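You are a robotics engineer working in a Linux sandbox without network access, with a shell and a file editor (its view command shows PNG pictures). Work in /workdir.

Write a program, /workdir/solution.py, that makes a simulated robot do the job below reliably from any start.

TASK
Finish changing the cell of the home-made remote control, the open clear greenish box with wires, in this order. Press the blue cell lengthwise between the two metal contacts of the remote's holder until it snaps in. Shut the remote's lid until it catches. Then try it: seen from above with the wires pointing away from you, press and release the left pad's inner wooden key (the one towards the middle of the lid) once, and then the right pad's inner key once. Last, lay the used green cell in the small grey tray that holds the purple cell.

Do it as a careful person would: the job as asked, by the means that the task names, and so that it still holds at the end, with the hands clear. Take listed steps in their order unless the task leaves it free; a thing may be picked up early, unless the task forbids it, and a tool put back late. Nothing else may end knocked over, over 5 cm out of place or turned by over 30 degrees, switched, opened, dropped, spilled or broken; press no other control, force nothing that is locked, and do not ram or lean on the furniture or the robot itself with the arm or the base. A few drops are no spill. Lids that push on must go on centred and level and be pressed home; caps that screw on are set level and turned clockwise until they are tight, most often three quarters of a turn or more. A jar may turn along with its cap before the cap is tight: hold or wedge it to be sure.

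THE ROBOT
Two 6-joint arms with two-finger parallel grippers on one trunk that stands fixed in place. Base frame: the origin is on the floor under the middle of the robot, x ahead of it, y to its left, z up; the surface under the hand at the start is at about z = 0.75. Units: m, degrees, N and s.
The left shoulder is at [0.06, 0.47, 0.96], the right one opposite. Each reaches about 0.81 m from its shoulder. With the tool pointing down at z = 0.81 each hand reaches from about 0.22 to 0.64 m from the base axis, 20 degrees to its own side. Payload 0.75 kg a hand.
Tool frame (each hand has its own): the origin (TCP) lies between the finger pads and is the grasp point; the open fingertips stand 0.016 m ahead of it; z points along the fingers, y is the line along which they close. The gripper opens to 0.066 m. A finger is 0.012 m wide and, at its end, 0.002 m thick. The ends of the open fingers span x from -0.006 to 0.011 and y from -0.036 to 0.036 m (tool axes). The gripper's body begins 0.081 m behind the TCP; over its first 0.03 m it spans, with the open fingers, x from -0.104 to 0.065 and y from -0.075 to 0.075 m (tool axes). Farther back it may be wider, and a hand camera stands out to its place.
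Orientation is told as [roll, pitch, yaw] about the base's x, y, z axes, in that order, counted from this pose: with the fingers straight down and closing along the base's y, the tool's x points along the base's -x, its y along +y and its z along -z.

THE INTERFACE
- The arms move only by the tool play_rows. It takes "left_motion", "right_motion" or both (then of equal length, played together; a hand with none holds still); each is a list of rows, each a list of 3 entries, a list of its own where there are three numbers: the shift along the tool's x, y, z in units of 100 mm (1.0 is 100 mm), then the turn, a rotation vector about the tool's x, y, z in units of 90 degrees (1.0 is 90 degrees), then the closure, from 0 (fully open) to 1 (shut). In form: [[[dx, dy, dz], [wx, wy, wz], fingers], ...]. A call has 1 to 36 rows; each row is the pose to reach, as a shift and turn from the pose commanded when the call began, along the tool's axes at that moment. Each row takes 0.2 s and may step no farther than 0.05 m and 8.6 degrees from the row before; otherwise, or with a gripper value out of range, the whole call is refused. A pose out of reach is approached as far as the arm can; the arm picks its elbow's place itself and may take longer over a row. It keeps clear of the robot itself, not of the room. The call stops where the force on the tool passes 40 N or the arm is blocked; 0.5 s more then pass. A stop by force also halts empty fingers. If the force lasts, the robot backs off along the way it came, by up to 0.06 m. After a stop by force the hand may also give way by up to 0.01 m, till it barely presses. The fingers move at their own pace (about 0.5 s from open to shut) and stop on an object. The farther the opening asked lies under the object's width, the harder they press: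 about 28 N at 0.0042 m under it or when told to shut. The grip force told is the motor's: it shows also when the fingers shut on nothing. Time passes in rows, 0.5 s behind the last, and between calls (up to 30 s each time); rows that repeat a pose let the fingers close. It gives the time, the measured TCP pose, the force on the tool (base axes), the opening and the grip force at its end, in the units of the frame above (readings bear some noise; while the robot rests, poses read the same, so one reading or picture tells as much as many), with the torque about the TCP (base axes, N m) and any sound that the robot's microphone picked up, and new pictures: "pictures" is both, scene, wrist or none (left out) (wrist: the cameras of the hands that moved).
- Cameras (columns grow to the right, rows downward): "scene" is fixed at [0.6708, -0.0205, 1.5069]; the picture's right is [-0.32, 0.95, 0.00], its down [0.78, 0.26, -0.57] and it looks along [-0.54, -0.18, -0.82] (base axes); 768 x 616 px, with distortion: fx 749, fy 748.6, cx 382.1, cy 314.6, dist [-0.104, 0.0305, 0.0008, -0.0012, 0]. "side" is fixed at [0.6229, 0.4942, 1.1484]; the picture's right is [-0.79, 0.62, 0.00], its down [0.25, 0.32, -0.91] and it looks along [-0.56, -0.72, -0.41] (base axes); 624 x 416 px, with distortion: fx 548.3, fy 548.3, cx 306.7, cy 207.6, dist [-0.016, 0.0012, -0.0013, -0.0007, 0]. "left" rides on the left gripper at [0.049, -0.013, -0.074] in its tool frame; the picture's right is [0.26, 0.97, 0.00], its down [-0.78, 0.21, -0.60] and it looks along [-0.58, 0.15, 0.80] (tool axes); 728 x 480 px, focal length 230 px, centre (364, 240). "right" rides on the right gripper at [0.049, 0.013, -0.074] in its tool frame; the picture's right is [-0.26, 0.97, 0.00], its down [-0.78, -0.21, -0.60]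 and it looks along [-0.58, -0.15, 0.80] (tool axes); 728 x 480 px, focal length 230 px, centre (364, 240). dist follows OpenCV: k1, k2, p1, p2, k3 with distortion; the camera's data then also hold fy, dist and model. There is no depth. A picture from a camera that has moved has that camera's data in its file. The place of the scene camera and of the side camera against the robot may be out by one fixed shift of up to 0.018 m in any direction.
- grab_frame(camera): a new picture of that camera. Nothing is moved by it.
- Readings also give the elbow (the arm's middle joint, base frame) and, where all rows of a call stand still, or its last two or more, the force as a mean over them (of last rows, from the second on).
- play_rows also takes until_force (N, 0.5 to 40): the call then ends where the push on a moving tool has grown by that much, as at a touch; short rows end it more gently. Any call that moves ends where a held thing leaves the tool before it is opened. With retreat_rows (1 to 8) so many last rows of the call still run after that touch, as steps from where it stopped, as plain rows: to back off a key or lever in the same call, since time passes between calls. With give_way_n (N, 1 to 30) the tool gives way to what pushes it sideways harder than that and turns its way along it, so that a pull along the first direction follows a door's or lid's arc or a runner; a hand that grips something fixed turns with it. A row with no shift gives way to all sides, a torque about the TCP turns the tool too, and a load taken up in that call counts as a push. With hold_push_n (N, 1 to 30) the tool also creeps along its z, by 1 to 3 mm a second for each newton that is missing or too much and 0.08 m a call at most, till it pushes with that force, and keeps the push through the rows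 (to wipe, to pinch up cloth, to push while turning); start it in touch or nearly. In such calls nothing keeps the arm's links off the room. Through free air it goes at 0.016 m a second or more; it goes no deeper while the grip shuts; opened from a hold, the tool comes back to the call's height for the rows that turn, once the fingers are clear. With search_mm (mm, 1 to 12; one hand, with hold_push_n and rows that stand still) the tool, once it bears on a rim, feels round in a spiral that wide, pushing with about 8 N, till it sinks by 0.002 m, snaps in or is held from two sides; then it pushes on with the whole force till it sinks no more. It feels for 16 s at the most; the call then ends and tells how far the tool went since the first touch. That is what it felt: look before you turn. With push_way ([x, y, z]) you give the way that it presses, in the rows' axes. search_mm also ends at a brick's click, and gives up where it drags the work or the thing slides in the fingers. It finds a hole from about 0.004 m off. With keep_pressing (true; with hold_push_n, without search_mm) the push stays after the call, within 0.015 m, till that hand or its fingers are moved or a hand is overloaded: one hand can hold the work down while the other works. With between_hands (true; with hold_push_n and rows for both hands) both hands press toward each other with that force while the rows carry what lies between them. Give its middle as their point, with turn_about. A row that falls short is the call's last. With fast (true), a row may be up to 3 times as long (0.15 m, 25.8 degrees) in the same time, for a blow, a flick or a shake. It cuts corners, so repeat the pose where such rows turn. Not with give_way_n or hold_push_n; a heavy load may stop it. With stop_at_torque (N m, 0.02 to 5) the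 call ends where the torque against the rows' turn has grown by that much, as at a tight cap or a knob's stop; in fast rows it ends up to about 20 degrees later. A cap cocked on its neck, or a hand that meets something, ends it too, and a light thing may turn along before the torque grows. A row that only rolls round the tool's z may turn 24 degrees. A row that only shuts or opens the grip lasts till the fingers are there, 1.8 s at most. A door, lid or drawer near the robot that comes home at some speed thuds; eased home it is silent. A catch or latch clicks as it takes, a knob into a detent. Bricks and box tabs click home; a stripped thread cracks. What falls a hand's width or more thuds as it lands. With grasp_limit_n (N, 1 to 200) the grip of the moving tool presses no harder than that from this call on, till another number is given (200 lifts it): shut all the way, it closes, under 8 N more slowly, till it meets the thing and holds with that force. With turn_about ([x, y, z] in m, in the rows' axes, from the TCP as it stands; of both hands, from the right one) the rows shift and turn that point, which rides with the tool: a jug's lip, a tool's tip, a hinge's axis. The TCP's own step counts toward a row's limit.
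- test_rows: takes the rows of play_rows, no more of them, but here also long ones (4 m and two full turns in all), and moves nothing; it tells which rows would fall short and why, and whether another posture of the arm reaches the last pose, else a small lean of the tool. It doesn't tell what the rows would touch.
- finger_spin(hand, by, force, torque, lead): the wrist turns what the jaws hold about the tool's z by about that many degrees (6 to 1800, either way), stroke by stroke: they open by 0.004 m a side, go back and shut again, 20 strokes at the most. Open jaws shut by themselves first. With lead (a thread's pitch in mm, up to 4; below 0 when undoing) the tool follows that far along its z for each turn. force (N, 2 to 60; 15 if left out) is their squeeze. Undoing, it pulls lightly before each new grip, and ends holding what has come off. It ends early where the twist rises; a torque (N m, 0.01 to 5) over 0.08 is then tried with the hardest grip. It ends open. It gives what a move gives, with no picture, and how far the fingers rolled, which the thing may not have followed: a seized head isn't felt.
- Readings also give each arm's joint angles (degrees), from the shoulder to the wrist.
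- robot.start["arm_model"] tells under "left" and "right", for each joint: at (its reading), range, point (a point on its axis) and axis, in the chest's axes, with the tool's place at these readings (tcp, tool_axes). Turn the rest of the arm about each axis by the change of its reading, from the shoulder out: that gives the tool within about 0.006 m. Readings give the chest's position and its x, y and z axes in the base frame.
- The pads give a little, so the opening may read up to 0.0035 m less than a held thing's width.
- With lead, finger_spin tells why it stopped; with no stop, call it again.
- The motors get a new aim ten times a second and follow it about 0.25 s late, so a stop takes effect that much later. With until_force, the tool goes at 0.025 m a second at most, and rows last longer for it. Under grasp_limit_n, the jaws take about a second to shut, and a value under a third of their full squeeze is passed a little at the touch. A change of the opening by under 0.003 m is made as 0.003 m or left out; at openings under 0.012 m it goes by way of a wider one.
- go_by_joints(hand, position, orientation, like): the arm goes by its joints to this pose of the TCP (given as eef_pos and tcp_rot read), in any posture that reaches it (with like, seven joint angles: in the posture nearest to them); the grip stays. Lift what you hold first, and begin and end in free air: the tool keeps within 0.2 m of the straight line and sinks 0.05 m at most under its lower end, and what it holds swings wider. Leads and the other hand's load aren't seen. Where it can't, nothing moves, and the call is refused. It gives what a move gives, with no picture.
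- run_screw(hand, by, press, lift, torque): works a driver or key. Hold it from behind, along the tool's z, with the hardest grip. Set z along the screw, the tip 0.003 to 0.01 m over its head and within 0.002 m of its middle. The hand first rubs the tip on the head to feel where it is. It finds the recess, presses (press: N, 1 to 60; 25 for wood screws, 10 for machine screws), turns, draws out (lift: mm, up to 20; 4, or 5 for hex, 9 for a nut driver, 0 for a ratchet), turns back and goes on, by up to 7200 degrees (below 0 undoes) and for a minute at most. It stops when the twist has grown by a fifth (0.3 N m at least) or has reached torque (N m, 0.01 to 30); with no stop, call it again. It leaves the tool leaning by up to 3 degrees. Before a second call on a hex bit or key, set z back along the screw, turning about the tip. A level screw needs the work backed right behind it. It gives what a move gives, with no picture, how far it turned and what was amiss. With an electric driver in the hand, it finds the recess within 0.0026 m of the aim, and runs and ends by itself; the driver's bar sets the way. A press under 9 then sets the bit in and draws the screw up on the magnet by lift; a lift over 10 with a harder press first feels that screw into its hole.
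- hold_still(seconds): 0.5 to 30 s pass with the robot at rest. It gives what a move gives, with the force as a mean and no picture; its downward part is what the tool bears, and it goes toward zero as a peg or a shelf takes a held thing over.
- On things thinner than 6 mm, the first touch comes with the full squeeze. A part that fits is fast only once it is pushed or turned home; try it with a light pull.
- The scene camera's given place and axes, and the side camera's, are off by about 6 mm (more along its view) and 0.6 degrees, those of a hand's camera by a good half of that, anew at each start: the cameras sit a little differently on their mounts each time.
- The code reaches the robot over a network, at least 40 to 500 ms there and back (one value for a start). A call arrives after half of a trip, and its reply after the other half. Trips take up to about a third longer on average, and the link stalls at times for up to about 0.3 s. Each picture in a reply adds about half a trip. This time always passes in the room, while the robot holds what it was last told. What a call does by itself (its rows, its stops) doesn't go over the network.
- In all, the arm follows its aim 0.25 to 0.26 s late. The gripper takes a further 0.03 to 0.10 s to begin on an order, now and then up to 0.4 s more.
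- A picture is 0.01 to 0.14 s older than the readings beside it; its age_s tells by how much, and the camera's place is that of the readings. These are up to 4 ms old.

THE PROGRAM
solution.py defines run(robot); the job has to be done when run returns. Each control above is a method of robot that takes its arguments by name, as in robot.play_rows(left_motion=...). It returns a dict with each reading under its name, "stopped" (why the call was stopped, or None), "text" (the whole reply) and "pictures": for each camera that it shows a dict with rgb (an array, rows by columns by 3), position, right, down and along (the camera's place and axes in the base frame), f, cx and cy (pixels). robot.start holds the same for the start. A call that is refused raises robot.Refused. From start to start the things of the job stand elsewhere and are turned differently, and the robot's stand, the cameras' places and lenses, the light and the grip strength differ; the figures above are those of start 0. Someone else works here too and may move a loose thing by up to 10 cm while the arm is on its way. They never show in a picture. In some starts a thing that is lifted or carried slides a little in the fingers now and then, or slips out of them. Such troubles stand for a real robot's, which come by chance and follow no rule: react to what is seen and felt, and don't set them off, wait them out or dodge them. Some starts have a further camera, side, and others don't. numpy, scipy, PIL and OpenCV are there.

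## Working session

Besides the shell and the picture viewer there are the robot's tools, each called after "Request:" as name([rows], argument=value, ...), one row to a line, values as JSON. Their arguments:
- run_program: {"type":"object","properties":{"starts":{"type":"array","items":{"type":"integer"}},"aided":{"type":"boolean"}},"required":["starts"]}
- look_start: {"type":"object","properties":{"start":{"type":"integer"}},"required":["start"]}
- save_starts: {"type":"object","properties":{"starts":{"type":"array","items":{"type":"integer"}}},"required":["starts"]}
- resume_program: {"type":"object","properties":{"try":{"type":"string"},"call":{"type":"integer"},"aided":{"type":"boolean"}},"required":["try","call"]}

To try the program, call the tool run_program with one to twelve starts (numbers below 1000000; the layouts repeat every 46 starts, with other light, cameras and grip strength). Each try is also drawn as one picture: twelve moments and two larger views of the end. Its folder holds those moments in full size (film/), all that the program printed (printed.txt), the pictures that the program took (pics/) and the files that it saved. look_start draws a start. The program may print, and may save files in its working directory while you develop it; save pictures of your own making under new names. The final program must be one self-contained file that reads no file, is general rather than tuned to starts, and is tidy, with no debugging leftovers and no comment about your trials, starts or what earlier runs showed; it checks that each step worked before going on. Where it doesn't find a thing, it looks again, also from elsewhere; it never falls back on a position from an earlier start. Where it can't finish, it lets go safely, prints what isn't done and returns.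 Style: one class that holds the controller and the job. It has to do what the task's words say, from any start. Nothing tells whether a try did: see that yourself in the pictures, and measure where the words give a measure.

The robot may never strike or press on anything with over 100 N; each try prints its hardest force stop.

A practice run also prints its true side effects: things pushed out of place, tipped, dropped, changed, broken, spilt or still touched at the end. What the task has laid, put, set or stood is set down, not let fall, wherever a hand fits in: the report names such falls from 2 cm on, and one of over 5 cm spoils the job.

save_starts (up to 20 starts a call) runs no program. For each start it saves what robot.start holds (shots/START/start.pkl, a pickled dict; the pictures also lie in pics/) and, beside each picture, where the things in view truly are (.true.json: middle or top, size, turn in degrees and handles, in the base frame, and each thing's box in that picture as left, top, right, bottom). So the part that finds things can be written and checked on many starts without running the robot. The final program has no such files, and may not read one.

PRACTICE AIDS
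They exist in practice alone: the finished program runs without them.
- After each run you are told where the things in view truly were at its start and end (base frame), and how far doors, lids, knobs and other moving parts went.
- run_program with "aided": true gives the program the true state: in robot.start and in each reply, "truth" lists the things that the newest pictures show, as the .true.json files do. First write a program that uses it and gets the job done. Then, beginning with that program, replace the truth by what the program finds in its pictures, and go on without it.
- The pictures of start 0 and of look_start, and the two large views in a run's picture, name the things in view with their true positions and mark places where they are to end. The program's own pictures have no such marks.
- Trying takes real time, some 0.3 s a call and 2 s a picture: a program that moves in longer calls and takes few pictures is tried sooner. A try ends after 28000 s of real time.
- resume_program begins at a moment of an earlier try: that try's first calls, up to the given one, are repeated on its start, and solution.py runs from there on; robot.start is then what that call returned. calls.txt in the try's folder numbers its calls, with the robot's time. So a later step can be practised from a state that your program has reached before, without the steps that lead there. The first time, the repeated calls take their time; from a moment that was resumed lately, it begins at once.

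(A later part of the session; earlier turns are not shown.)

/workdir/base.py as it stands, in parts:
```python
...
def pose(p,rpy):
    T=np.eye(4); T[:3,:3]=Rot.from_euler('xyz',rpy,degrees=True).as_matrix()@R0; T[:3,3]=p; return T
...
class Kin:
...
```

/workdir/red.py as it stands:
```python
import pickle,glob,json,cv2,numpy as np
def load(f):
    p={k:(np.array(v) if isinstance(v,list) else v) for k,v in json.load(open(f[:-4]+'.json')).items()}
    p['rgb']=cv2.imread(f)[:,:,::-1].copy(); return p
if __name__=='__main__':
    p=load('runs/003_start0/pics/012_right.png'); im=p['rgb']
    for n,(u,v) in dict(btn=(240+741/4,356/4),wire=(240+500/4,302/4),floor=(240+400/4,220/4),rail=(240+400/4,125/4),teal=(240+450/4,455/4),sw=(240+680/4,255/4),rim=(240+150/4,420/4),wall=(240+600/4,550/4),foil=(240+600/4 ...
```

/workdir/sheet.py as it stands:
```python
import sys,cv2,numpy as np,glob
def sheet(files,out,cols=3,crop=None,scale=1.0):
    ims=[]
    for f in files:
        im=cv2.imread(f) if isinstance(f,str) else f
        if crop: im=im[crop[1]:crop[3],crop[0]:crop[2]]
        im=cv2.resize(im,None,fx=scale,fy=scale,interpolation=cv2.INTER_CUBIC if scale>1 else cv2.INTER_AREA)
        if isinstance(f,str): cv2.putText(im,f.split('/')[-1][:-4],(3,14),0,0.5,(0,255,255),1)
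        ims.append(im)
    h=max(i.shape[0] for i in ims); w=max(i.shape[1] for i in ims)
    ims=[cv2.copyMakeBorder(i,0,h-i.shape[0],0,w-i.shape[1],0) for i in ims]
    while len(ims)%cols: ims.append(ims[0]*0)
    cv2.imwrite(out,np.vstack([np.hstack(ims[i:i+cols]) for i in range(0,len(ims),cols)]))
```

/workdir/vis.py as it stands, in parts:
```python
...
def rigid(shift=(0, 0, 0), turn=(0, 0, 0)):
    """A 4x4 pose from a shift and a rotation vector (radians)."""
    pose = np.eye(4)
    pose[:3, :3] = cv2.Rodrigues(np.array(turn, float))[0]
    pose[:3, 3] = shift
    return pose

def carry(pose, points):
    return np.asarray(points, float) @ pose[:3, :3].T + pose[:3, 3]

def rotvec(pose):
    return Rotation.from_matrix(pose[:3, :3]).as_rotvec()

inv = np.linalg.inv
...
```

View /workdir/v/a.png

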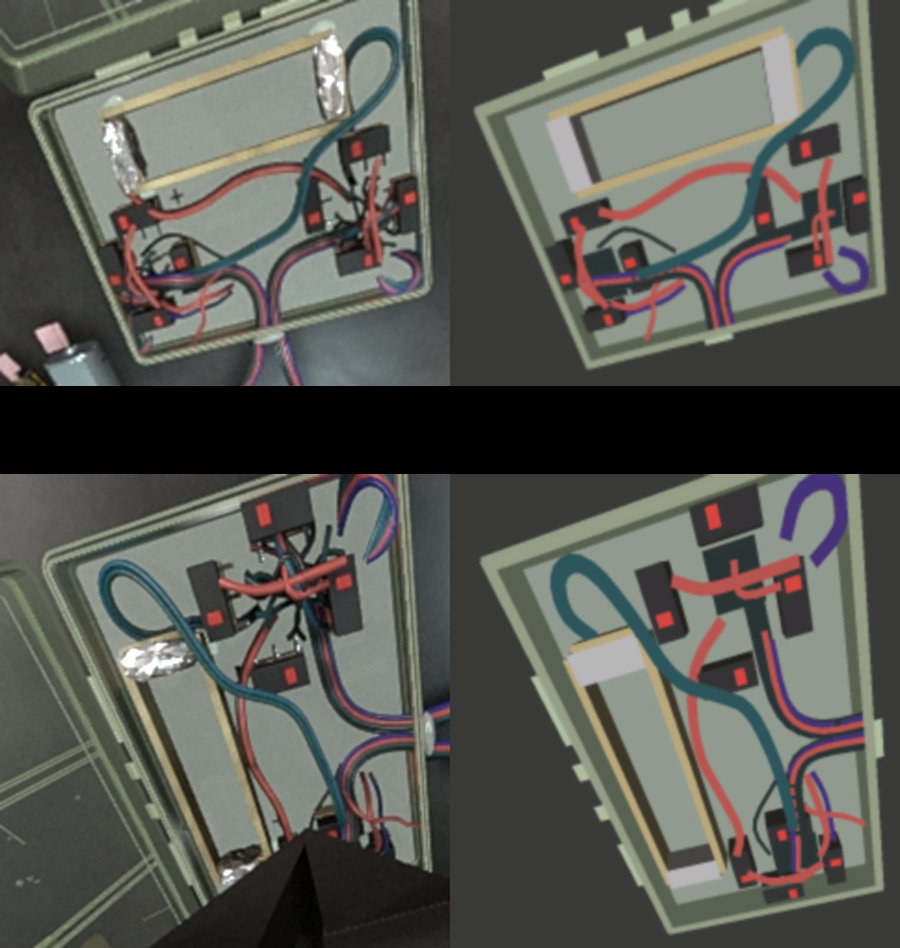

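```bash
cd /workdir; cat > an3.py <<'E'
from base import *
np.set_printoptions(linewidth=200,suppress=True,precision=2)
st,rec=pickle.load(open('runs/004_start0/rec.pkl','rb')); h='right'; K=Kin(st,h)
a=np.radians(50.1); B=np.array([[np.cos(a),np.sin(a),0],[-np.sin(a),np.cos(a),0],[0,0,1]])
P0=rec[0][1][:3,3]
for i,(tag,C,o) in enumerate(rec):
    if 24<i<46 or 68<i<90: continue
    T=pose(o[h+'_eef_pos'],o[h+'_tcp_rot'])
    print(str(tag),(B@(C[:3,3]-P0)*1e3).round(1),(B@(T[:3,3]-C[:3,3])*1e3).round(1),(B@o[h+'_force']).round(0))
E
python3 an3.py | awk '{gsub(/  +/," ");print}' | head -70
```

```text
hold [0. 0. 0.] [-3.5 -0.8 -6.6] [-22. -0. -2.]
hold [0. 0. 0.] [-3. -0.8 -6.5] [-18. -1. -1.]
(0, 0.4) [-0. 3.7 -0. ] [-2.8 -1. -6.5] [ 4. -0. 4.]
(0, 0.8) [-0.1 7.4 -0. ] [-2.7 -1.3 -6.7] [ 1. -1. 3.]
(0, 1.2) [-0.2 11.2 -0. ] [-2.7 -1.5 -7.1] [ 1. -1. 3.]
(0, 1.6) [-0.3 14.9 -0. ] [-2.7 -1.3 -6.9] [2. 0. 3.]
(0, 2.0) [-0.4 18.6 -0. ] [-2.9 -1.2 -8.2] [ 8. -0. 4.]
(0, 2.4) [-0.6 22.3 -0. ] [-3.4 -1.7 -7.6] [-15. -1. 0.]
(0, 2.0) [-0.4 18.6 -0. ] [-3.4 1.1 -7.5] [-13. 1. -0.]
(0, 1.6) [-0.3 14.9 -0. ] [-3.2 2. -7.7] [-4. 1. 1.]
(0, 1.2) [-0.2 11.2 -0. ] [-3.3 0.8 -7.8] [-6. 0. 2.]
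(0, 0.8) [-0.1 7.4 -0. ] [-3.2 1.3 -7.7] [-18. -0. -2.]
(0, 0.4) [-0. 3.7 -0. ] [-3. 1.9 -7.9] [-20. 1. -1.]
(0, 0) [-0. 0. -0.] [-2.7 2.2 -7.9] [-6. 1. 1.]
(0, -0.4) [ 0. -3.7 -0. ] [-2.9 1.4 -7.8] [-12. 1. 0.]
(0, -0.8) [-0. -7.4 -0. ] [-2.6 2.1 -7.8] [-7. 0. 2.]
(0, -1.2) [ -0.1 -11.2 -0. ] [-2.8 1.8 -8.1] [-6. 1. 2.]
(0, -1.6) [ -0.1 -14.9 -0. ] [-2.5 1.7 -8.2] [-0. 1. 3.]
(0, -2.0) [ -0.2 -18.6 -0. ] [-2.5 1.8 -8.2] [-0. -0. 2.]
(0, -2.4) [ -0.4 -22.3 -0. ] [-2.4 1.8 -8.3] [-0. 1. 2.]
(0, -1.6) [ -0.1 -14.9 -0. ] [-2.7 -0.8 -8.5] [-12. -0. 1.]
(0, -0.8) [-0. -7.4 -0. ] [-2.8 -0.6 -8.4] [-3. -1. 0.]
(0, 0) [-0. 0. -0.] [-2.6 -1.4 -8.4] [-14. -1. 0.]
hold [-0. 0. -0.] [-2.4 -0.7 -8.3] [-14. -0. -0.]
(1, 0.4) [-0.5 -0. -3.7] [-2. -0.4 -5.9] [-13. 0. 2.]
(2, 0.4) [-1.8 -0. -2. ] [-2.3 -0.1 -7.7] [-5. 0. 2.]
(2, 0.8) [-3.7 -0. -4.1] [-1. 0. -5.8] [-3. -1. 2.]
(2, 1.2) [-5.5 -0. -6.1] [-0.9 0.2 -4.6] [-6. -1. 2.]
(2, 1.6) [-7.4 -0. -8.1] [-1.3 -0. -5.7] [6. 0. 5.]
(2, 2.0) [ -9.3 -0. -10.1] [-2. 0.1 -7.5] [6. 1. 4.]
(2, 2.4) [-11.2 -0. -12.1] [-2.6 0.3 -8.6] [ 2. -0. 1.]
(2, 2.0) [ -9.3 -0. -10.1] [-4. 0.3 -8.6] [-19. -0. -3.]
(2, 1.6) [-7.4 -0. -8.1] [-3.9 0.3 -9.2] [-4. 0. 2.]
(2, 1.2) [-5.5 -0. -6.1] [-4. 0.2 -9. ] [-19. -0. -2.]
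(2, 0.8) [-3.7 -0. -4.1] [-4.2 0.4 -9. ] [-7. 0. 1.]
(2, 0.4) [-1.8 -0. -2. ] [-3.5 0.3 -8.9] [-21. 1. -2.]
(2, 0) [-0. 0. -0.] [ -4.4 0.1 -10.5] [-12. 1. -0.]
(2, -0.4) [1.8 0. 2.1] [-3.5 0. -9.7] [-19. 1. -2.]
(2, -0.8) [3.6 0. 4.1] [-2.8 0.1 -9.5] [ 2. -0. 3.]
(2, -1.2) [5.4 0. 6.2] [-2.3 -0. -8.5] [5. 0. 2.]
(2, -1.6) [7.2 0. 8.3] [-2.9 0. -7. ] [-21. 1. -2.]
(2, -2.0) [ 8.9 0. 10.4] [-2.8 -0.2 -8.6] [-4. -0. 2.]
(2, -2.4) [10.7 0. 12.5] [-1.4 -0.4 -5.6] [-16. 1. -0.]
(2, -1.6) [7.2 0. 8.3] [-0.8 -0.9 -6.6] [4. 0. 3.]
(2, -0.8) [3.6 0. 4.1] [-0.2 -0.8 -6.4] [6. 0. 1.]
(2, 0) [-0. 0. -0.] [-1.4 -0.8 -7.8] [8. 1. 4.]
hold [-0. 0. -0.] [-2.5 -0.9 -9. ] [7. 0. 3.]
(3, 0.4) [-0. 1.4 0. ] [-2.4 -1.6 -9.2] [10. -1. 4.]
(4, 0.4) [-1.4 -0. 0. ] [ -2.1 -0.5 -10.6] [10. -0. 2.]
(4, 0.8) [-2.8 -0. 0. ] [ -2.6 -0.4 -11.1] [-7. 0. -1.]
(4, 1.2) [-4.2 -0. 0. ] [ -2.9 -0.3 -11.4] [-7. 1. -1.]
(4, 1.6) [-5.6 -0. 0.1] [ -2.4 -0.5 -11.6] [-4. 0. -1.]
(4, 2.0) [-7. -0. 0.1] [ -3.1 -0.3 -11.2] [-13. -0. -2.]
(4, 2.4) [-8.4 -0. 0.2] [ -1.8 -0.4 -11.3] [-1. 1. 0.]
(4, 2.0) [-7. -0. 0.1] [-2.8 -0.2 -9.7] [-19. -1. -2.]
(4, 1.6) [-5.6 -0. 0.1] [-3.2 -0.4 -9.5] [-5. 1. 2.]
(4, 1.2) [-4.2 -0. 0. ] [-3.6 -0.4 -9.4] [-6. -0. 1.]
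(4, 0.8) [-2.8 -0. 0. ] [-4.1 -0.4 -9.4] [-13. 0. -0.]
(4, 0.4) [-1.4 -0. 0. ] [-2.3 -0.7 -9.6] [7. 0. 3.]
(4, 0) [-0. 0. -0.] [-3.4 -0.8 -9.6] [-18. 1. -2.]
(4, -0.4) [1.4 0. 0. ] [-3.4 -0.8 -9.4] [-14. 0. -1.]
(4, -0.8) [2.8 0. 0. ] [-2.7 -0.6 -9.6] [0. 0. 2.]
(4, -1.2) [4.2 0. 0. ] [-1.9 -0.9 -9.6] [9. 0. 3.]
(4, -1.6) [5.6 0. 0.1] [ -2.7 -0.7 -11.1] [11. 0. 3.]
(4, -2.0) [7. 0. 0.1] [ -3.5 -0.6 -11.1] [-18. 0. -2.]
(4, -2.4) [8.4 0. 0.2] [ -4. -0.7 -11.1] [-8. -1. -1.]
(4, -1.6) [5.6 0. 0.1] [ -1.1 -0.7 -11. ] [-1. -0. -0.]
(4, -0.8) [2.8 0. 0. ] [ -0.8 -1.2 -11.2] [ 4. -1. 0.]
(4, 0) [-0. 0. -0.] [ -2.4 -1. -11.2] [-8. 0. -1.]
hold [-0. 0. -0.] [ -2.4 -1. -11.1] [-5. 0. 0.]
```

```bash
cd /workdir
cat > arm.py <<'E'
import pickle
from types import SimpleNamespace
DOWN = np.diag([-1.0, 1.0, -1.0])
WRIST_TO_TOOL = np.array([[0, 0, 1.0], [0, 1, 0], [-1, 0, 0]])
HANDS = ('left', 'right')

def tool_pose(position, angles):
    pose = rigid(position)
    pose[:3, :3] = Rotation.from_euler('xyz', angles, degrees=True).as_matrix() @ DOWN
    return pose

def unit(v):
    return np.asarray(v, float) / (np.linalg.norm(v) + 1e-12)

def joints_of(arm, pose):
    """Waist, shoulder, elbow and three wrist angles for a tool pose."""
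    x, y, z = pose[:3, 3] - arm.hand * pose[:3, 2] - arm.shoulder
    bend = np.arccos(np.clip((x * x + y * y + z * z - arm.upper ** 2 - arm.fore ** 2) / (2 * arm.upper * arm.fore), -1, 1))
    waist = np.arctan2(y, x)
    pitch = np.arctan2(-z, np.hypot(x, y)) - np.arctan2(arm.fore * np.sin(bend), arm.upper + arm.fore * np.cos(bend))
    w = (rigid(turn=(0, 0, waist)) @ rigid(turn=(0, pitch + bend, 0)))[:3, :3].T @ pose[:3, :3] @ WRIST_TO_TOOL.T
    return np.array([waist, pitch, bend, np.arctan2(w[1, 0], -w[2, 0]), np.arccos(w[0, 0]), np.arctan2(w[0, 1], w[0, 2])])

def pose_of(arm, q):
    pose = rigid(arm.shoulder, (0, 0, q[0])) @ rigid(turn=(0, q[1], 0)) @ rigid((arm.upper, 0, 0), (0, q[2], 0))
    pose = pose @ rigid((arm.fore, 0, 0), (q[3], 0, 0)) @ rigid(turn=(0, q[4], 0)) @ rigid((arm.hand, 0, 0), (q[5], 0, 0))
    pose[:3, :3] = pose[:3, :3] @ WRIST_TO_TOOL
    return pose

def stretch(arm, pose):
    return np.linalg.norm(pose[:3, 3] - arm.hand * pose[:3, 2] - arm.shoulder) / (arm.upper + arm.fore)

def turned(pose, turn, about=None):
    """The pose turned by a rotation vector (base axes) about a point, its own origin if none is given."""
    about = pose[:3, 3] if about is None else np.asarray(about)
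    return rigid(about, turn) @ rigid(-about) @ pose

def leaned(arm, pose, most=0.982, about=None):
    """The pose, leaned towards the shoulder as far as the arm's length asks."""
    for _ in range(120):
        if stretch(arm, pose) <= most:
            break
        wrist = pose[:3, 3] - arm.hand * pose[:3, 2]
        pose = turned(pose, 0.008 * unit(np.cross(pose[:3, 2], wrist - arm.shoulder)), about)
    return pose

class Ctl:
    def __init__(self, robot):
        self.robot = robot
        self.arms = {}
        self.log = []
        start = robot.start
        for name in HANDS:
            model = start['arm_model'][name]
            points = np.array(model['point'] + [model['tcp']]) + start['chest position']
            shoulder, elbow, wrist, tcp = points[[1, 3, 5, 7]]
            self.arms[name] = SimpleNamespace(
                name=name, shoulder=shoulder, upper=np.linalg.norm(elbow - shoulder), fore=np.linalg.norm(wrist - elbow),
                hand=np.linalg.norm(tcp - wrist), closure=0.0, aim=None,
                lag=np.radians([[-0.15, 0.4, 0.4, -0.3, -0.2, -0.1], [0.15, 2.8, 0.6, 0.3, 0.2, 0.1]]))
        self.read(start)
        for arm in self.arms.values():
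            arm.aim = arm.at

    def read(self, reply):
        for arm in self.arms.values():
            arm.at = tool_pose(reply[arm.name + '_eef_pos'], reply[arm.name + '_tcp_rot'])
            arm.opening = reply[arm.name + '_opening']
        self.reply = reply
        return reply

    def sync(self, arm):
        angles = Rotation.from_matrix(arm.at[:3, :3] @ DOWN).as_euler('xyz', degrees=True)
        arm.aim = arm.at
        self.read(self.robot.go_by_joints(hand=arm.name, position=arm.at[:3, 3].tolist(), orientation=angles.tolist()))

    def play(self, arm, aims, closure=None, **options):
        if closure is not None:
            arm.closure = float(closure)
        aims = list(aims)
        while aims:
            rows, last, back = [], arm.aim, inv(arm.aim)
            while aims and len(rows) < 36 and np.linalg.norm(rotvec(back @ last)) < 2.8:
                step = inv(last) @ aims[0]
                share = max(np.linalg.norm(step[:3, 3]) / 0.045, np.linalg.norm(rotvec(step)) / 0.14)
                last = aims.pop(0) if share <= 1 else last @ rigid(step[:3, 3] / np.ceil(share), rotvec(step) / np.ceil(share))
                row = back @ last
                rows.append([(row[:3, 3] * 10).tolist(), (rotvec(row) * 2 / np.pi).tolist(), arm.closure])
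            reply = self.read(self.robot.play_rows(**{arm.name + '_motion': rows}, pictures='none', **options))
            arm.aim = last
            if reply['stopped']:
                print('STOPPED', reply['text'])
                arm.aim = arm.at
                break
        return reply

    def line(self, arm, start, goal, pace):
        """Poses along the straight way, with the wrist's roll kept inside its range."""
        roll = joints_of(arm, start)[5], joints_of(arm, goal)[5]
        count = int(max(np.linalg.norm(goal[:3, 3] - start[:3, 3]) / pace, abs(roll[1] - roll[0]) / 0.11,
                        np.linalg.norm(rotvec(inv(start) @ goal)) / 0.11)) + 1
        most = max(0.982, stretch(arm, start), stretch(arm, goal)) + 1e-6
        poses = []
        for share in np.arange(1, count + 1) / count:
            pose = rigid(start[:3, 3] + share * (goal[:3, 3] - start[:3, 3]))
            along = unit(start[:3, 2] + share * (goal[:3, 2] - start[:3, 2]))
            across = unit(np.cross(along, [-1, 0, 0]))
            pose[:3, :3] = np.array([np.cross(across, along), across, along]).T
            pose = leaned(arm, pose, most)
            poses.append(pose @ rigid(turn=(0, 0, roll[0] + share * (roll[1] - roll[0]) - joints_of(arm, pose)[5])))
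        return poses

    def move(self, arm, *goals, pace=0.03, closure=None, rest=1, learn=True, **options):
        """Takes the tool through the goals, each joint led by the lag it shows in its direction of travel."""
        poses = [arm.at]
        for goal in goals:
            poses += self.line(arm, poses[-1], goal, pace)
        first = q = joints_of(arm, arm.at)
        lag = q - joints_of(arm, arm.aim)
        run = np.zeros(6)
        aims = []
        for pose in poses[1:]:
            ahead = joints_of(arm, pose)
            step = ahead - q
            wanted = np.where(step > 0, *arm.lag)
            wanted = np.where(np.abs(step) > 6e-4, wanted, lag)
            if abs(wanted[1] - lag[1]) > 0.015:
                aims.append(pose_of(arm, q - wanted))
            run = np.where(run * step > 0, run + step, step)
            q, lag = ahead, wanted
            aims.append(pose_of(arm, q - lag))
        reply = self.play(arm, aims + aims[-1:] * rest, closure, **options)
        if learn and not reply['stopped']:
            seen = joints_of(arm, arm.at) - joints_of(arm, arm.aim)
            for j in np.nonzero(np.abs(run) > 0.01)[0]:
                way = int(run[j] < 0)
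                arm.lag[way, j] += 0.5 * np.clip(seen[j] - arm.lag[way, j], -0.02, 0.02)
        if self.verbose:
            print('move', arm.name, reply['t'], 'err', ((arm.at[:3, 3] - goal[:3, 3]) * 1e3).round(1), np.degrees(rotvec(arm.at @ inv(goal))).round(1),
              'str %.3f' % stretch(arm, goal), 'lag', np.degrees(joints_of(arm, arm.at) - joints_of(arm, arm.aim)).round(1), np.sign(run).astype(int))
        return reply
    verbose = True

    def shot(self, camera, tag=''):
        reply = self.robot.grab_frame(camera=camera)
        shot = reply['pictures'][camera]
        self.log.append(dict(tag=tag, cam=camera, shot=shot, truth=reply.get('truth'), reply={k: v for k, v in self.reply.items() if k not in ('pictures', 'arm_model', 'truth')}))
        return shot

    def save(self):
        pickle.dump(self.log, open('log.pkl', 'wb'))
E
cat > e3.py <<'E'
def run(robot):
    np.set_printoptions(suppress=True,linewidth=200)
    c=Ctl(robot); L,R=c.arms['left'],c.arms['right']
    rc=[t for t in robot.start['truth'] if t['name']=='remote control'][0]
    for a,s in ((L,1),(R,-1)):
        c.sync(a)
        c.move(a,tool_pose([0.45,0.3*s,1.05],[0,-55,0]))
        for g in (0,0.3,0.55,0.8,1.0):
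            c.play(a,[a.aim]*4,g); c.shot(a.name,'finger')
        c.move(a,tool_pose([0.33,0.36*s,1.0],[0,0,0]),closure=0)
    c.shot('scene','clear')
    W=rigid([*rc['centre'][:2],0.75],[0,0,np.radians(rc['yaw'])])
    a=min((L,R),key=lambda a:np.linalg.norm(a.shoulder-W[:3,3]))
    for yaw in (0,90,180,270):
        T0=tool_pose(carry(W,[0,0.005,0.14]),[0,0,rc['yaw']+yaw])
        if abs(joints_of(a,T0)[5])>2.85: continue
        c.move(a,leaned(a,T0),closure=0); c.shot(a.name,'rc')
        for z,back,tilt in ((0.11,0.02,(0,0)),(0.065,0.02,(0,0)),(0.075,0.01,(-18,0)),(0.11,0.0,(0,22)),(0.11,0.02,(0,-22))):
            if yaw in(90,270) and z<0.1: back=0.0
            T=tool_pose(carry(W,[0,0.01,z]),[0,0,rc['yaw']+yaw]); T=T@rigid([-back,0,0])
            T=turned(T,W[:3,:3]@np.radians([*tilt,0]))
            c.move(a,leaned(a,T),closure=0.6); c.shot(a.name,'rc')
        c.move(a,leaned(a,T0))
    c.save()
E
cat vis.py arm.py e3.py > solution.py
```

```text
(no output)
```

Request:
run_program(starts=[12,19,17], aided=true)

```text
start 12: the program ran to its end; ended at 89 s after 79 calls; force stops 0; side effects: none; picture: runs/005_start12/film.png
truly, at the start (base frame, m): remote control middle [0.391, -0.203, 0.76], turned -87.0 degrees; remote control lid middle [0.33, -0.205, 0.792], turned to 120.2 degrees (shut 0.0, open 125.0); left pad inner key middle [0.321, -0.188, 0.795], slid to -0.0 (shut 0.0, open 0.002); right pad inner key middle [0.322, -0.228, 0.797], slid to -0.0 (shut 0.0, open 0.002); lithium cell middle [0.273, -0.023, 0.757], turned 107.0 degrees; cell tray top [0.34, 0.05, 0.753], turned -90.0 degrees; right pad forward key middle [0.316, -0.241, 0.809], slid to -0.0 (shut 0.0, open 0.002); right pad outer key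 middle [0.324, -0.253, 0.796], slid to -0.0 (shut 0.0, open 0.002); right pad reverse key middle [0.33, -0.24, 0.785], slid to -0.0 (shut 0.0, open 0.002); lithium cell middle [0.364, 0.05, 0.761], turned -89.0 degrees; left pad forward key middle [0.314, -0.175, 0.808], slid to -0.0 (shut 0.0, open 0.002); cell tray middle [0.34, 0.05, 0.757], turned -90.0 degrees; near gear motor flag middle [0.421, -0.3, 0.755], turned to 0.0 degrees (shut 0.0, open 360.0); lithium cell middle [0.3, -0.22, 0.757], turned -90.0 degrees; left pad reverse key middle [0.327, -0.173, 0.785], slid to -0.0 (shut 0.0, open 0.002); left pad outer key middle [0.319, -0.16, 0.797], slid to -0.0 (shut 0.0, open 0.002)
truly, at the end (base frame, m): remote control middle [0.391, -0.203, 0.76], turned -87.0 degrees; remote control lid middle [0.33, -0.205, 0.792], turned to 120.2 degrees (shut 0.0, open 125.0); left pad inner key middle [0.321, -0.188, 0.795], slid to -0.0 (shut 0.0, open 0.002); right pad inner key middle [0.322, -0.228, 0.797], slid to -0.0 (shut 0.0, open 0.002); lithium cell middle [0.273, -0.023, 0.757], turned 107.0 degrees; cell tray top [0.34, 0.05, 0.753], turned -90.0 degrees; right pad forward key middle [0.316, -0.241, 0.809], slid to -0.0 (shut 0.0, open 0.002); left pad forward key middle [0.314, -0.175, 0.808], slid to -0.0 (shut 0.0, open 0.002); right pad outer key middle [0.324, -0.253, 0.796], slid to -0.0 (shut 0.0, open 0.002); right pad reverse key middle [0.33, -0.24, 0.785], slid to -0.0 (shut 0.0, open 0.002); left pad outer key middle [0.319, -0.16, 0.797], slid to -0.0 (shut 0.0, open 0.002); left pad reverse key middle [0.327, -0.173, 0.785], slid to -0.0 (shut 0.0, open 0.002); near small motor flag middle [0.432, -0.272, 0.758], turned to -0.0 degrees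 (shut 0.0, open 360.0); near small motor middle [0.437, -0.271, 0.758], turned 95.0 degrees; far gear motor flag middle [0.471, -0.227, 0.755], turned to -0.0 degrees (shut 0.0, open 360.0); far small motor flag middle [0.479, -0.211, 0.758], turned to -0.0 degrees (shut 0.0, open 360.0)
truly, parts that move: remote control lid turns from 0 (shut) to 125 (open) degrees: 120.2 at the start, 120.2 to 120.2 on the way, 120.2 at the end; left pad inner key slides from 0 (shut) to 2 (open) mm: -0 at the start, -0 to -0 on the way, -0 at the end; right pad inner key slides from 0 (shut) to 2 (open) mm: -0 at the start, -0 to -0 on the way, -0 at the end; right pad forward key slides from 0 (shut) to 2 (open) mm: -0 at the start, -0 to -0 on the way, -0 at the end; right pad outer key slides from 0 (shut) to 2 (open) mm: -0 at the start, -0 to -0 on the way, -0 at the end; right pad reverse key slides from 0 (shut) to 2 (open) mm: -0 at the start, -0 to -0 on the way, -0 at the end; left pad forward key slides from 0 (shut) to 2 (open) mm: -0 at the start, -0 to -0 on the way, -0 at the end; near gear motor flag turns from 0 (shut) to 360 (open) degrees: 0 at the start, 0 to 0 on the way, 0 at the end
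right 48.5 err [-1.3 -0.4  0.3] [ 0.5 -0.1  0. ] str 0.740 lag [ 0.2  2.   0.2  0.1 -0.2  0. ] [-1  1  1  1 -1 -1]
move right 50.0 err [ 1.4 -1.   0.4] [-0.2 -0.1 -0. ] str 0.761 lag [0.1 0.3 0.5 0.2 0.5 0.2] [-1  1 -1 -1 -1 -1]
move right 51.3 err [1.3 0.1 0.5] [ 0.2 -0.1  0.1] str 0.721 lag [-0.3  0.2 -0.5 -0.1  0.3 -0.5] [ 1  1  1  1 -1  1]
move right 52.8 err [-0.6  0.4  0.2] [-0.1 -0.   0.1] str 0.806 lag [ 0.3  0.2  0.6 -0.4 -0.2  0.2] [-1  1 -1  1  1 -1]
move right 54.9 err [-0.2 -0.6  0.5] [-0.2 -0.3 -0.3] str 0.667 lag [ 0.3  2.2 -0.1 -0.7 -0.   0.7] [-1 -1  1  1 -1 -1]
move right 57.4 err [-0.7 -0.2 -0.7] [-0.2 -0.  -0.1] str 0.829 lag [-0.2  0.3  0.7  0.4 -0.2 -0.1] [ 1  1 -1 -1  1  1]
move right 59.3 err [-0.7 -0.1  0.6] [ 0.2  0.5 -0. ] str 0.740 lag [ 0.1  2.4 -0.4 -0.   0.6  0.1] [-1 -1  1  1 -1 -1]
move right 63.1 err [ 0.1 -1.7 -0.5] [ 0.1 -0.3 -0. ] str 0.740 lag [-0.   2.1  0.2 -0.1  0.   0.2] [ 1 -1  1 -1 -1 -1]
move right 64.5 err [-0.1  0.9  0.5] [0.1 0.  0.1] str 0.753 lag [-0.2  0.2  0.6 -0.2  0.4 -0.3] [ 1  1 -1  1 -1  1]
move right 65.8 err [-0.1 -0.5  0.7] [-0.2 -0.2  0.1] str 0.740 lag [-0.1  0.1 -0.2  0.1  0.4 -0.1] [-1  1  1 -1 -1  1]
move right 67.3 err [-0.3 -0.5 -0.7] [-0.   0.1  0. ] str 0.814 lag [ 0.2  0.2  0.7 -0.2 -0.3  0.1] [-1  1 -1  1  1 -1]
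move right 69.5 err [-0.2 -0.5  0. ] [ 0.2 -0.3 -0. ] str 0.667 lag [ 0.1  2.2  0.1  0.1 -0.  -0.3] [-1 -1  1  1 -1 -1]
move right 72.2 err [-0.2 -0.6 -0.4] [-0.3 -0.  -0.1] str 0.827 lag [-0.1  0.3  0.7  0.3 -0.1 -0.1] [ 1  1 -1 -1  1  1]
move right 74.1 err [-0.8  0.2  0.3] [ 0.1 -0.2 -0.1] str 0.740 lag [ 0.3  2.1  0.2 -0.1 -0.1  0.2] [-1 -1  1  1 -1 -1]
move right 77.9 err [-0.7 -2.3  1.6] [-0.   0.2 -0.2] str 0.740 lag [ 0.   1.7  0.5  0.   0.2 -0. ] [-1  1 -1  1  1 -1]
move right 79.4 err [ 1.9 -0.8  0.7] [-0.1 -0.1  0.1] str 0.708 lag [-0.3  0.3 -0.2  0.2  0.2 -0.4] [ 1  1  1 -1 -1  1]
move right 80.7 err [ 0.5 -1.9 -0.7] [-0.   0.1 -0.3] str 0.721 lag [-0.1  0.3  0.8 -0.   0.   0. ] [-1  1 -1  1 -1 -1]
move right 82.2 err [-0.2 -0.5 -0.6] [-0.2 -0.   0.1] str 0.806 lag [ 0.1  0.3  0.8 -0.3 -0.2  0.1] [-1  1 -1  1  1 -1]
move right 84.3 err [-1.  -0.  -0.1] [-0.2  0.2 -0.1] str 0.667 lag [ 0.2  2.1 -0.  -0.4  0.2  0.5] [-1 -1  1  1 -1 -1]
move right 86.8 err [0.1 1.1 1.2] [ 0.  -0.3  0.1] str 0.781 lag [-0.1  0.2  0.7  0.2 -0.2 -0.1] [ 1  1 -1 -1  1  1]
move right 88.7 err [-0.9  1.2 -0.8] [-0.1  0.1  0. ] str 0.740 lag [ 0.4  2.3 -0.1 -0.3  0.2  0.5] [-1 -1  1  1 -1 -1]

start 19: the program ran to its end; ended at 105 s after 80 calls; force stops 0; side effects: none; picture: runs/005_start19/film.png
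truly, at the start (base frame, m): remote control middle [0.425, -0.061, 0.76], turned 95.0 degrees; remote control lid middle [0.486, -0.057, 0.792], turned to 120.2 degrees (shut 0.0, open 125.0); left pad inner key middle [0.495, -0.074, 0.795], slid to -0.0 (shut 0.0, open 0.002); right pad inner key middle [0.492, -0.033, 0.797], slid to -0.0 (shut 0.0, open 0.002); lithium cell middle [0.331, 0.044, 0.757], turned -104.0 degrees; cell tray top [0.39, 0.15, 0.753], turned -90.0 degrees; lithium cell middle [0.414, 0.15, 0.761], turned -89.0 degrees; cell tray middle [0.39, 0.15, 0.757], turned -90.0 degrees; near gear motor middle [0.371, 0.025, 0.755], turned -64.0 degrees; near gear motor flag middle [0.391, 0.034, 0.755], turned to 0.0 degrees (shut 0.0, open 360.0); near small motor middle [0.377, 0.005, 0.758], turned -82.0 degrees; near small motor flag middle [0.382, 0.006, 0.758], turned to -0.0 degrees (shut 0.0, open 360.0); right pad outer key middle [0.49, -0.009, 0.796], slid to -0.0 (shut 0.0, open 0.002); right pad forward key middle [0.498, -0.02, 0.809], slid to -0.0 (shut 0.0, open 0.002); blue and red wire middle [0.278, -0.022, 0.753]; green and black wire middle [0.277, -0.024, 0.753]
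truly, at the end (base frame, m): remote control middle [0.425, -0.061, 0.76], turned 95.0 degrees; remote control lid middle [0.486, -0.057, 0.792], turned to 120.2 degrees (shut 0.0, open 125.0); left pad inner key middle [0.495, -0.074, 0.795], slid to -0.0 (shut 0.0, open 0.002); right pad inner key middle [0.492, -0.033, 0.797], slid to -0.0 (shut 0.0, open 0.002); lithium cell middle [0.331, 0.044, 0.757], turned -104.0 degrees; cell tray top [0.39, 0.15, 0.753], turned -90.0 degrees; right pad forward key middle [0.498, -0.02, 0.809], slid to -0.0 (shut 0.0, open 0.002); left pad forward key middle [0.503, -0.087, 0.808], slid to -0.0 (shut 0.0, open 0.002); right pad outer key middle [0.49, -0.009, 0.796], slid to -0.0 (shut 0.0, open 0.002); left pad outer key middle [0.498, -0.101, 0.797], slid to -0.0 (shut 0.0, open 0.002); right pad reverse key middle [0.484, -0.022, 0.785], slid to -0.0 (shut 0.0, open 0.002); left pad reverse key middle [0.49, -0.088, 0.785], slid to -0.0 (shut 0.0, open 0.002); near small motor flag middle [0.382, 0.006, 0.758], turned to -0.0 degrees (shut 0.0, open 360.0); near small motor middle [0.377, 0.005, 0.758], turned -82.0 degrees; far small motor flag middle [0.337, -0.057, 0.758], turned to -0.0 degrees (shut 0.0, open 360.0); far small motor middle [0.332, -0.057, 0.758], turned -86.0 degrees
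truly, parts that move: remote control lid turns from 0 (shut) to 125 (open) degrees: 120.2 at the start, 120.2 to 120.2 on the way, 120.2 at the end; left pad inner key slides from 0 (shut) to 2 (open) mm: -0 at the start, -0 to -0 on the way, -0 at the end; right pad inner key slides from 0 (shut) to 2 (open) mm: -0 at the start, -0 to -0 on the way, -0 at the end; near gear motor flag turns from 0 (shut) to 360 (open) degrees: 0 at the start, 0 to 0 on the way, 0 at the end; near small motor flag turns from 0 (shut) to 360 (open) degrees: -0 at the start, -0 to -0 on the way, -0 at the end; right pad outer key slides from 0 (shut) to 2 (open) mm: -0 at the start, -0 to -0 on the way, -0 at the end; right pad forward key slides from 0 (shut) to 2 (open) mm: -0 at the start, -0 to -0 on the way, -0 at the end; left pad forward key slides from 0 (shut) to 2 (open) mm: -0 at the start, -0 to -0 on the way, -0 at the end
ve right 53.1 err [-0.1  1.1  0.6] [-0.1 -0.2 -0. ] str 0.924 lag [ 0.1  0.4  0.5 -0.2  0.1  0.4] [-1  1 -1  1 -1 -1]
move right 54.9 err [-2.1  0.4 -0.8] [ 0.  -0.1  0. ] str 0.885 lag [ 0.1  2.6  0.4 -0.4 -0.1  0.3] [ 1 -1  1  1 -1  1]
move right 56.6 err [-1.8 -1.7 -1.3] [0.1 0.2 0.2] str 0.898 lag [ 0.1 -0.   1.7 -0.1 -0.4 -0.1] [-1  1 -1  1 -1 -1]
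move right 58.6 err [ 1.  -0.8 -1. ] [-0.2  0.3  0.1] str 0.828 lag [-0.3  2.9 -0.1  0.4  0.1 -0.4] [ 1 -1  1 -1 -1  1]
move right 60.9 err [0.9 1.9 1. ] [ 0.5 -0.2 -0.1] str 0.981 lag [-0.2  0.3  0.7  0.4 -0.2  0.2] [ 1  1 -1 -1  1 -1]
move right 63.7 err [-1.   0.4  2.3] [-0.2 -0.   0.1] str 0.799 lag [ 0.3  2.6 -0.1 -0.6  0.4  0.6] [-1 -1  1  1 -1 -1]
move right 66.0 err [ 0.2 -0.7  0.4] [-0.2 -0.2  0.1] str 0.924 lag [-0.1  0.1  1.1 -0.  -0.2 -0.1] [ 1  1 -1 -1  1  1]
move right 76.1 err [-0.   1.7 -1.2] [0.  0.  0.1] str 0.924 lag [ 0.   0.5  0.6 -0.  -0.1 -0.1] [-1  1 -1  1  1  1]
move right 77.9 err [-0.9  0.1 -0.4] [-0.1 -0.   0.1] str 0.886 lag [ 0.3  2.7  0.1 -0.1  0.1  0.4] [-1 -1  1  0 -1 -1]
move right 79.6 err [ 0.2  0.3 -0.5] [0.2 0.1 0.2] str 0.875 lag [ 0.2  0.2 -0.  -0.2  0.1  0. ] [-1  1  1  1 -1 -1]
move right 81.6 err [-0.4  0.6 -0.7] [-0.   0.4 -0.2] str 0.816 lag [-0.2  3.  -0.4  0.6  0.5 -0.3] [ 1 -1  1 -1 -1  1]
move right 83.9 err [ 1.1  0.9 -0.1] [0.1 0.  0.2] str 0.981 lag [-0.2  0.7  0.   0.4  0.2  0.1] [ 1  1 -1 -1  1 -1]
move right 86.6 err [-0.2  0.3 -0.2] [ 0.1  0.  -0.2] str 0.805 lag [ 0.3  2.8 -0.1 -0.4  0.1  0.3] [-1 -1  1  1 -1 -1]
move right 88.8 err [ 1.  -1.8  0.1] [ 0.  -0.5  0. ] str 0.924 lag [-0.2 -0.1  1.5  0.  -0.8 -0.2] [ 1  1 -1 -1  1  1]
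move right 92.7 err [-0.7  0.4 -2.9] [-0.2  0.2  0. ] str 0.924 lag [-0.2  0.3  0.9  0.  -0.4  0.4] [ 1  1 -1  1  1 -1]
move right 94.2 err [1.4 0.9 1. ] [ 0.  -0.1  0.1] str 0.932 lag [ 0.3  0.5  0.1 -0.1  0.6  0.2] [-1  1 -1  1 -1 -1]
move right 95.9 err [-1.4  0.7 -1.7] [0.1 0.  0. ] str 0.898 lag [-0.1  2.8  0.2 -0.3  0.  -0.1] [ 1 -1  1  1 -1  1]
move right 97.8 err [ 0.6 -0.8  0.8] [ 0.2  0.  -0.2] str 0.828 lag [-0.3  2.6  0.2  0.3  0.1 -0.1] [ 1 -1  1 -1 -1  1]
move right 100.1 err [-0.8  0.3 -0.2] [-0.2  0.3  0.2] str 0.981 lag [-0.1  0.7 -0.1  0.3  0.2 -0. ] [ 1  1 -1 -1  1 -1]
move right 102.9 err [ 1.5 -0.2 -0.2] [ 0.  -0.  -0.3] str 0.850 lag [ 0.2  2.9 -0.1 -0.5  0.2  0.4] [-1 -1  1  1 -1 -1]
move right 105.0 err [-0.5 -1.5 -2.2] [ 0.  -0.1 -0.2] str 0.924 lag [-0.2  0.2  1.3  0.2 -0.9  0.1] [ 1  1 -1 -1  1  1]

start 17: the program ran to its end; ended at 92 s after 80 calls; force stops 0; side effects: none; picture: runs/005_start17/film.png
truly, at the start (base frame, m): remote control middle [0.428, 0.038, 0.76], turned 9.0 degrees; remote control lid middle [0.436, -0.023, 0.792], turned to 120.2 degrees (shut 0.0, open 125.0); left pad inner key middle [0.42, -0.033, 0.795], slid to -0.0 (shut 0.0, open 0.002); right pad inner key middle [0.46, -0.028, 0.797], slid to -0.0 (shut 0.0, open 0.002); lithium cell middle [0.28, 0.076, 0.757], turned 19.0 degrees; cell tray top [0.34, 0.15, 0.753], turned -90.0 degrees; left pad forward key middle [0.408, -0.042, 0.808], slid to -0.0 (shut 0.0, open 0.002); left pad outer key middle [0.392, -0.038, 0.797], slid to -0.0 (shut 0.0, open 0.002); right pad forward key middle [0.474, -0.032, 0.809], slid to -0.0 (shut 0.0, open 0.002); left pad reverse key middle [0.405, -0.029, 0.785], slid to -0.0 (shut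 0.0, open 0.002); right pad outer key middle [0.484, -0.023, 0.796], slid to -0.0 (shut 0.0, open 0.002); right pad reverse key middle [0.471, -0.019, 0.785], slid to -0.0 (shut 0.0, open 0.002); lithium cell middle [0.3, -0.12, 0.757], turned -90.0 degrees; lithium cell middle [0.364, 0.15, 0.761], turned -89.0 degrees; cell tray middle [0.34, 0.15, 0.757], turned -90.0 degrees; craft stick middle [0.44, 0.235, 0.751], turned -87.0 degrees
truly, at the end (base frame, m): remote control middle [0.428, 0.038, 0.76], turned 9.0 degrees; remote control lid middle [0.436, -0.023, 0.792], turned to 120.2 degrees (shut 0.0, open 125.0); left pad inner key middle [0.42, -0.033, 0.795], slid to -0.0 (shut 0.0, open 0.002); right pad inner key middle [0.46, -0.028, 0.797], slid to -0.0 (shut 0.0, open 0.002); lithium cell middle [0.28, 0.076, 0.757], turned 19.0 degrees; cell tray top [0.34, 0.15, 0.753], turned -90.0 degrees; left pad forward key middle [0.408, -0.042, 0.808], slid to -0.0 (shut 0.0, open 0.002); right pad forward key middle [0.474, -0.032, 0.809], slid to -0.0 (shut 0.0, open 0.002); left pad outer key middle [0.392, -0.038, 0.797], slid to -0.0 (shut 0.0, open 0.002); left pad reverse key middle [0.405, -0.029, 0.785], slid to -0.0 (shut 0.0, open 0.002); right pad outer key middle [0.484, -0.023, 0.796], slid to -0.0 (shut 0.0, open 0.002); left pad forward switch plunger middle [0.393, 0.052, 0.764], slid to -0.0 (shut 0.0, open 0.001); right pad reverse key middle [0.471, -0.019, 0.785], slid to -0.0 (shut 0.0, open 0.002); left pad outer switch plunger middle [0.382, 0.038, 0.764], slid to -0.0 (shut 0.0, open 0.001); near small motor flag middle [0.492, 0.086, 0.758], turned to -0.0 degrees (shut 0.0, open 360.0); near small motor middle [0.491, 0.091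, 0.758], turned -169.0 degrees
truly, parts that move: remote control lid turns from 0 (shut) to 125 (open) degrees: 120.2 at the start, 120.2 to 120.2 on the way, 120.2 at the end; left pad inner key slides from 0 (shut) to 2 (open) mm: -0 at the start, -0 to -0 on the way, -0 at the end; right pad inner key slides from 0 (shut) to 2 (open) mm: -0 at the start, -0 to -0 on the way, -0 at the end; left pad forward key slides from 0 (shut) to 2 (open) mm: -0 at the start, -0 to -0 on the way, -0 at the end; left pad outer key slides from 0 (shut) to 2 (open) mm: -0 at the start, -0 to -0 on the way, -0 at the end; right pad forward key slides from 0 (shut) to 2 (open) mm: -0 at the start, -0 to -0 on the way, -0 at the end; left pad reverse key slides from 0 (shut) to 2 (open) mm: -0 at the start, -0 to -0 on the way, -0 at the end; right pad outer key slides from 0 (shut) to 2 (open) mm: -0 at the start, -0 to -0 on the way, -0 at the end
 1  1 -1 -1  1  1]
move left 46.2 err [ 2.3  1.9 -2.7] [0.  0.  0.2] str 0.954 lag [-0.   0.4  1.2  0.2 -0.7  0.3] [ 1  1 -1  1  1 -1]
move left 47.7 err [ 1.1  0.4 -1.5] [0.1 0.1 0.3] str 0.910 lag [-0.1  3.3 -0.7  0.1  0.7 -0.4] [ 1 -1  1  0 -1  1]
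move left 49.1 err [ 0.5 -2.9  1.3] [-0.3 -0.2  0.3] str 0.927 lag [-0.   0.5  0.1  0.1  0.7 -0.3] [-1  1 -1  1 -1 -1]
move left 50.8 err [0.8 0.3 1.5] [-0.1 -0.1  0. ] str 0.843 lag [-0.1  3.  -0.5  0.2  0.7 -0.3] [ 1 -1  1 -1 -1  1]
move left 52.6 err [ 0.3 -0.1 -0.7] [-0.3 -0.1 -0.2] str 0.981 lag [-0.1  0.2  0.9  0.1 -0.6  0.4] [ 1  1 -1 -1  1 -1]
move left 55.1 err [ 1.2  0.9 -1.3] [-0.1 -0.1  0. ] str 0.846 lag [ 0.2  3.1 -0.3 -0.3  0.2  0.1] [-1 -1  1  1 -1 -1]
move left 56.9 err [-0.4  1.1 -0.6] [0.1 0.  0. ] str 0.954 lag [-0.1  0.1  1.2  0.2 -0.6 -0.3] [ 1  1 -1 -1  1  1]
move left 66.8 err [ 0.9 -0.7 -0.6] [ 0.1  0.2 -0. ] str 0.954 lag [-0.   0.7  0.2  0.1  0.1 -0.3] [-1  1 -1 -1  1  1]
move left 68.3 err [ 2.1  1.8 -2.5] [ 0.3 -0.1 -0.1] str 0.921 lag [ 0.3  3.4 -0.5 -0.2  0.5  0.4] [-1 -1  1  1 -1 -1]
move left 69.7 err [ 0.   3.  -1.6] [ 0.2  0.1 -0. ] str 0.910 lag [ 0.4 -0.   0.3  0.2  0.1  0.5] [-1  1  1 -1 -1 -1]
move left 71.6 err [1.1 0.5 4.6] [-0.  -0.4 -0.2] str 0.834 lag [-0.   2.7 -0.1  0.5  0.5 -0.2] [ 1 -1  1 -1 -1  1]
move left 73.5 err [-2.  -1.3 -0.5] [-0.1  0.1 -0.2] str 0.981 lag [-0.3 -0.1  1.4  0.3 -0.7  0.4] [ 1  1 -1 -1  1 -1]
move left 75.9 err [ 0.7 -1.2  1. ] [-0.4 -0.2 -0.1] str 0.862 lag [ 0.3  2.9 -0.1 -0.4  0.   0.3] [-1 -1  1  1 -1 -1]
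move left 77.8 err [-1.  -0.2 -0.5] [ 0.2  0.1 -0.2] str 0.954 lag [-0.3  0.1  1.1  0.3 -0.4 -0.2] [ 1  1 -1 -1  1  1]
move left 81.5 err [ 1.   0.2 -3.1] [0.1 0.3 0.3] str 0.954 lag [-0.1  0.7  0.5  0.2 -0.1  0.2] [ 1 -1  1 -1 -1 -1]
move left 82.8 err [-0.7 -0.6 -1. ] [ 0.5 -0.3 -0.1] str 0.965 lag [-0.   0.3  0.8  0.1  0.4  0. ] [-1  1 -1  1 -1 -1]
move left 84.3 err [ 1.2  1.8 -1.4] [ 0.2  0.1 -0.1] str 0.927 lag [-0.   3.1 -0.1  0.3  0.4  0.1] [ 1 -1  1 -1 -1  1]
move left 85.7 err [-0.3  0.3  1.1] [-0.   0.2  0.1] str 0.843 lag [-0.1  2.9 -0.1  0.2  0.5 -0.1] [ 1 -1  1 -1 -1  1]
move left 87.6 err [-0.5 -0.6  0.4] [ 0.  -0.1 -0. ] str 0.981 lag [-0.2  0.1  1.   0.3 -0.5  0.1] [ 1  1 -1 -1  1 -1]
move left 90.0 err [ 0.8  0.1 -1.2] [-0.   0.1 -0.3] str 0.905 lag [ 0.2  3.  -0.1 -0.6  0.2  0.5] [-1 -1  1  1 -1 -1]
move left 91.9 err [-1.2  1.6  0.1] [-0.1  0.2  0.1] str 0.954 lag [-0.1 -0.5  2.1  0.  -1.  -0.1] [ 1  1 -1 -1  1  1]
```

```bash
cd /workdir
python3 - <<'E'
import pickle,numpy as np,cv2
from sheet import sheet
L=pickle.load(open('runs/005_start12/log.pkl','rb'))
f=[e for e in L if e['tag']=='finger']
print([e['reply'][e['cam']+'_opening'] for e in f])
g=lambda e:(255*(e['shot']['rgb'][:,:,::-1]/255.)**0.55).astype(np.uint8)
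sheet([g(f[i]) for i in (5,7,8,9)],'v/a.png',2,(0,100,728,480),1.25)
E
```

```text
[0.066, 0.046, 0.03, 0.013, 0.0, 0.066, 0.046, 0.03, 0.013, 0.0]
```

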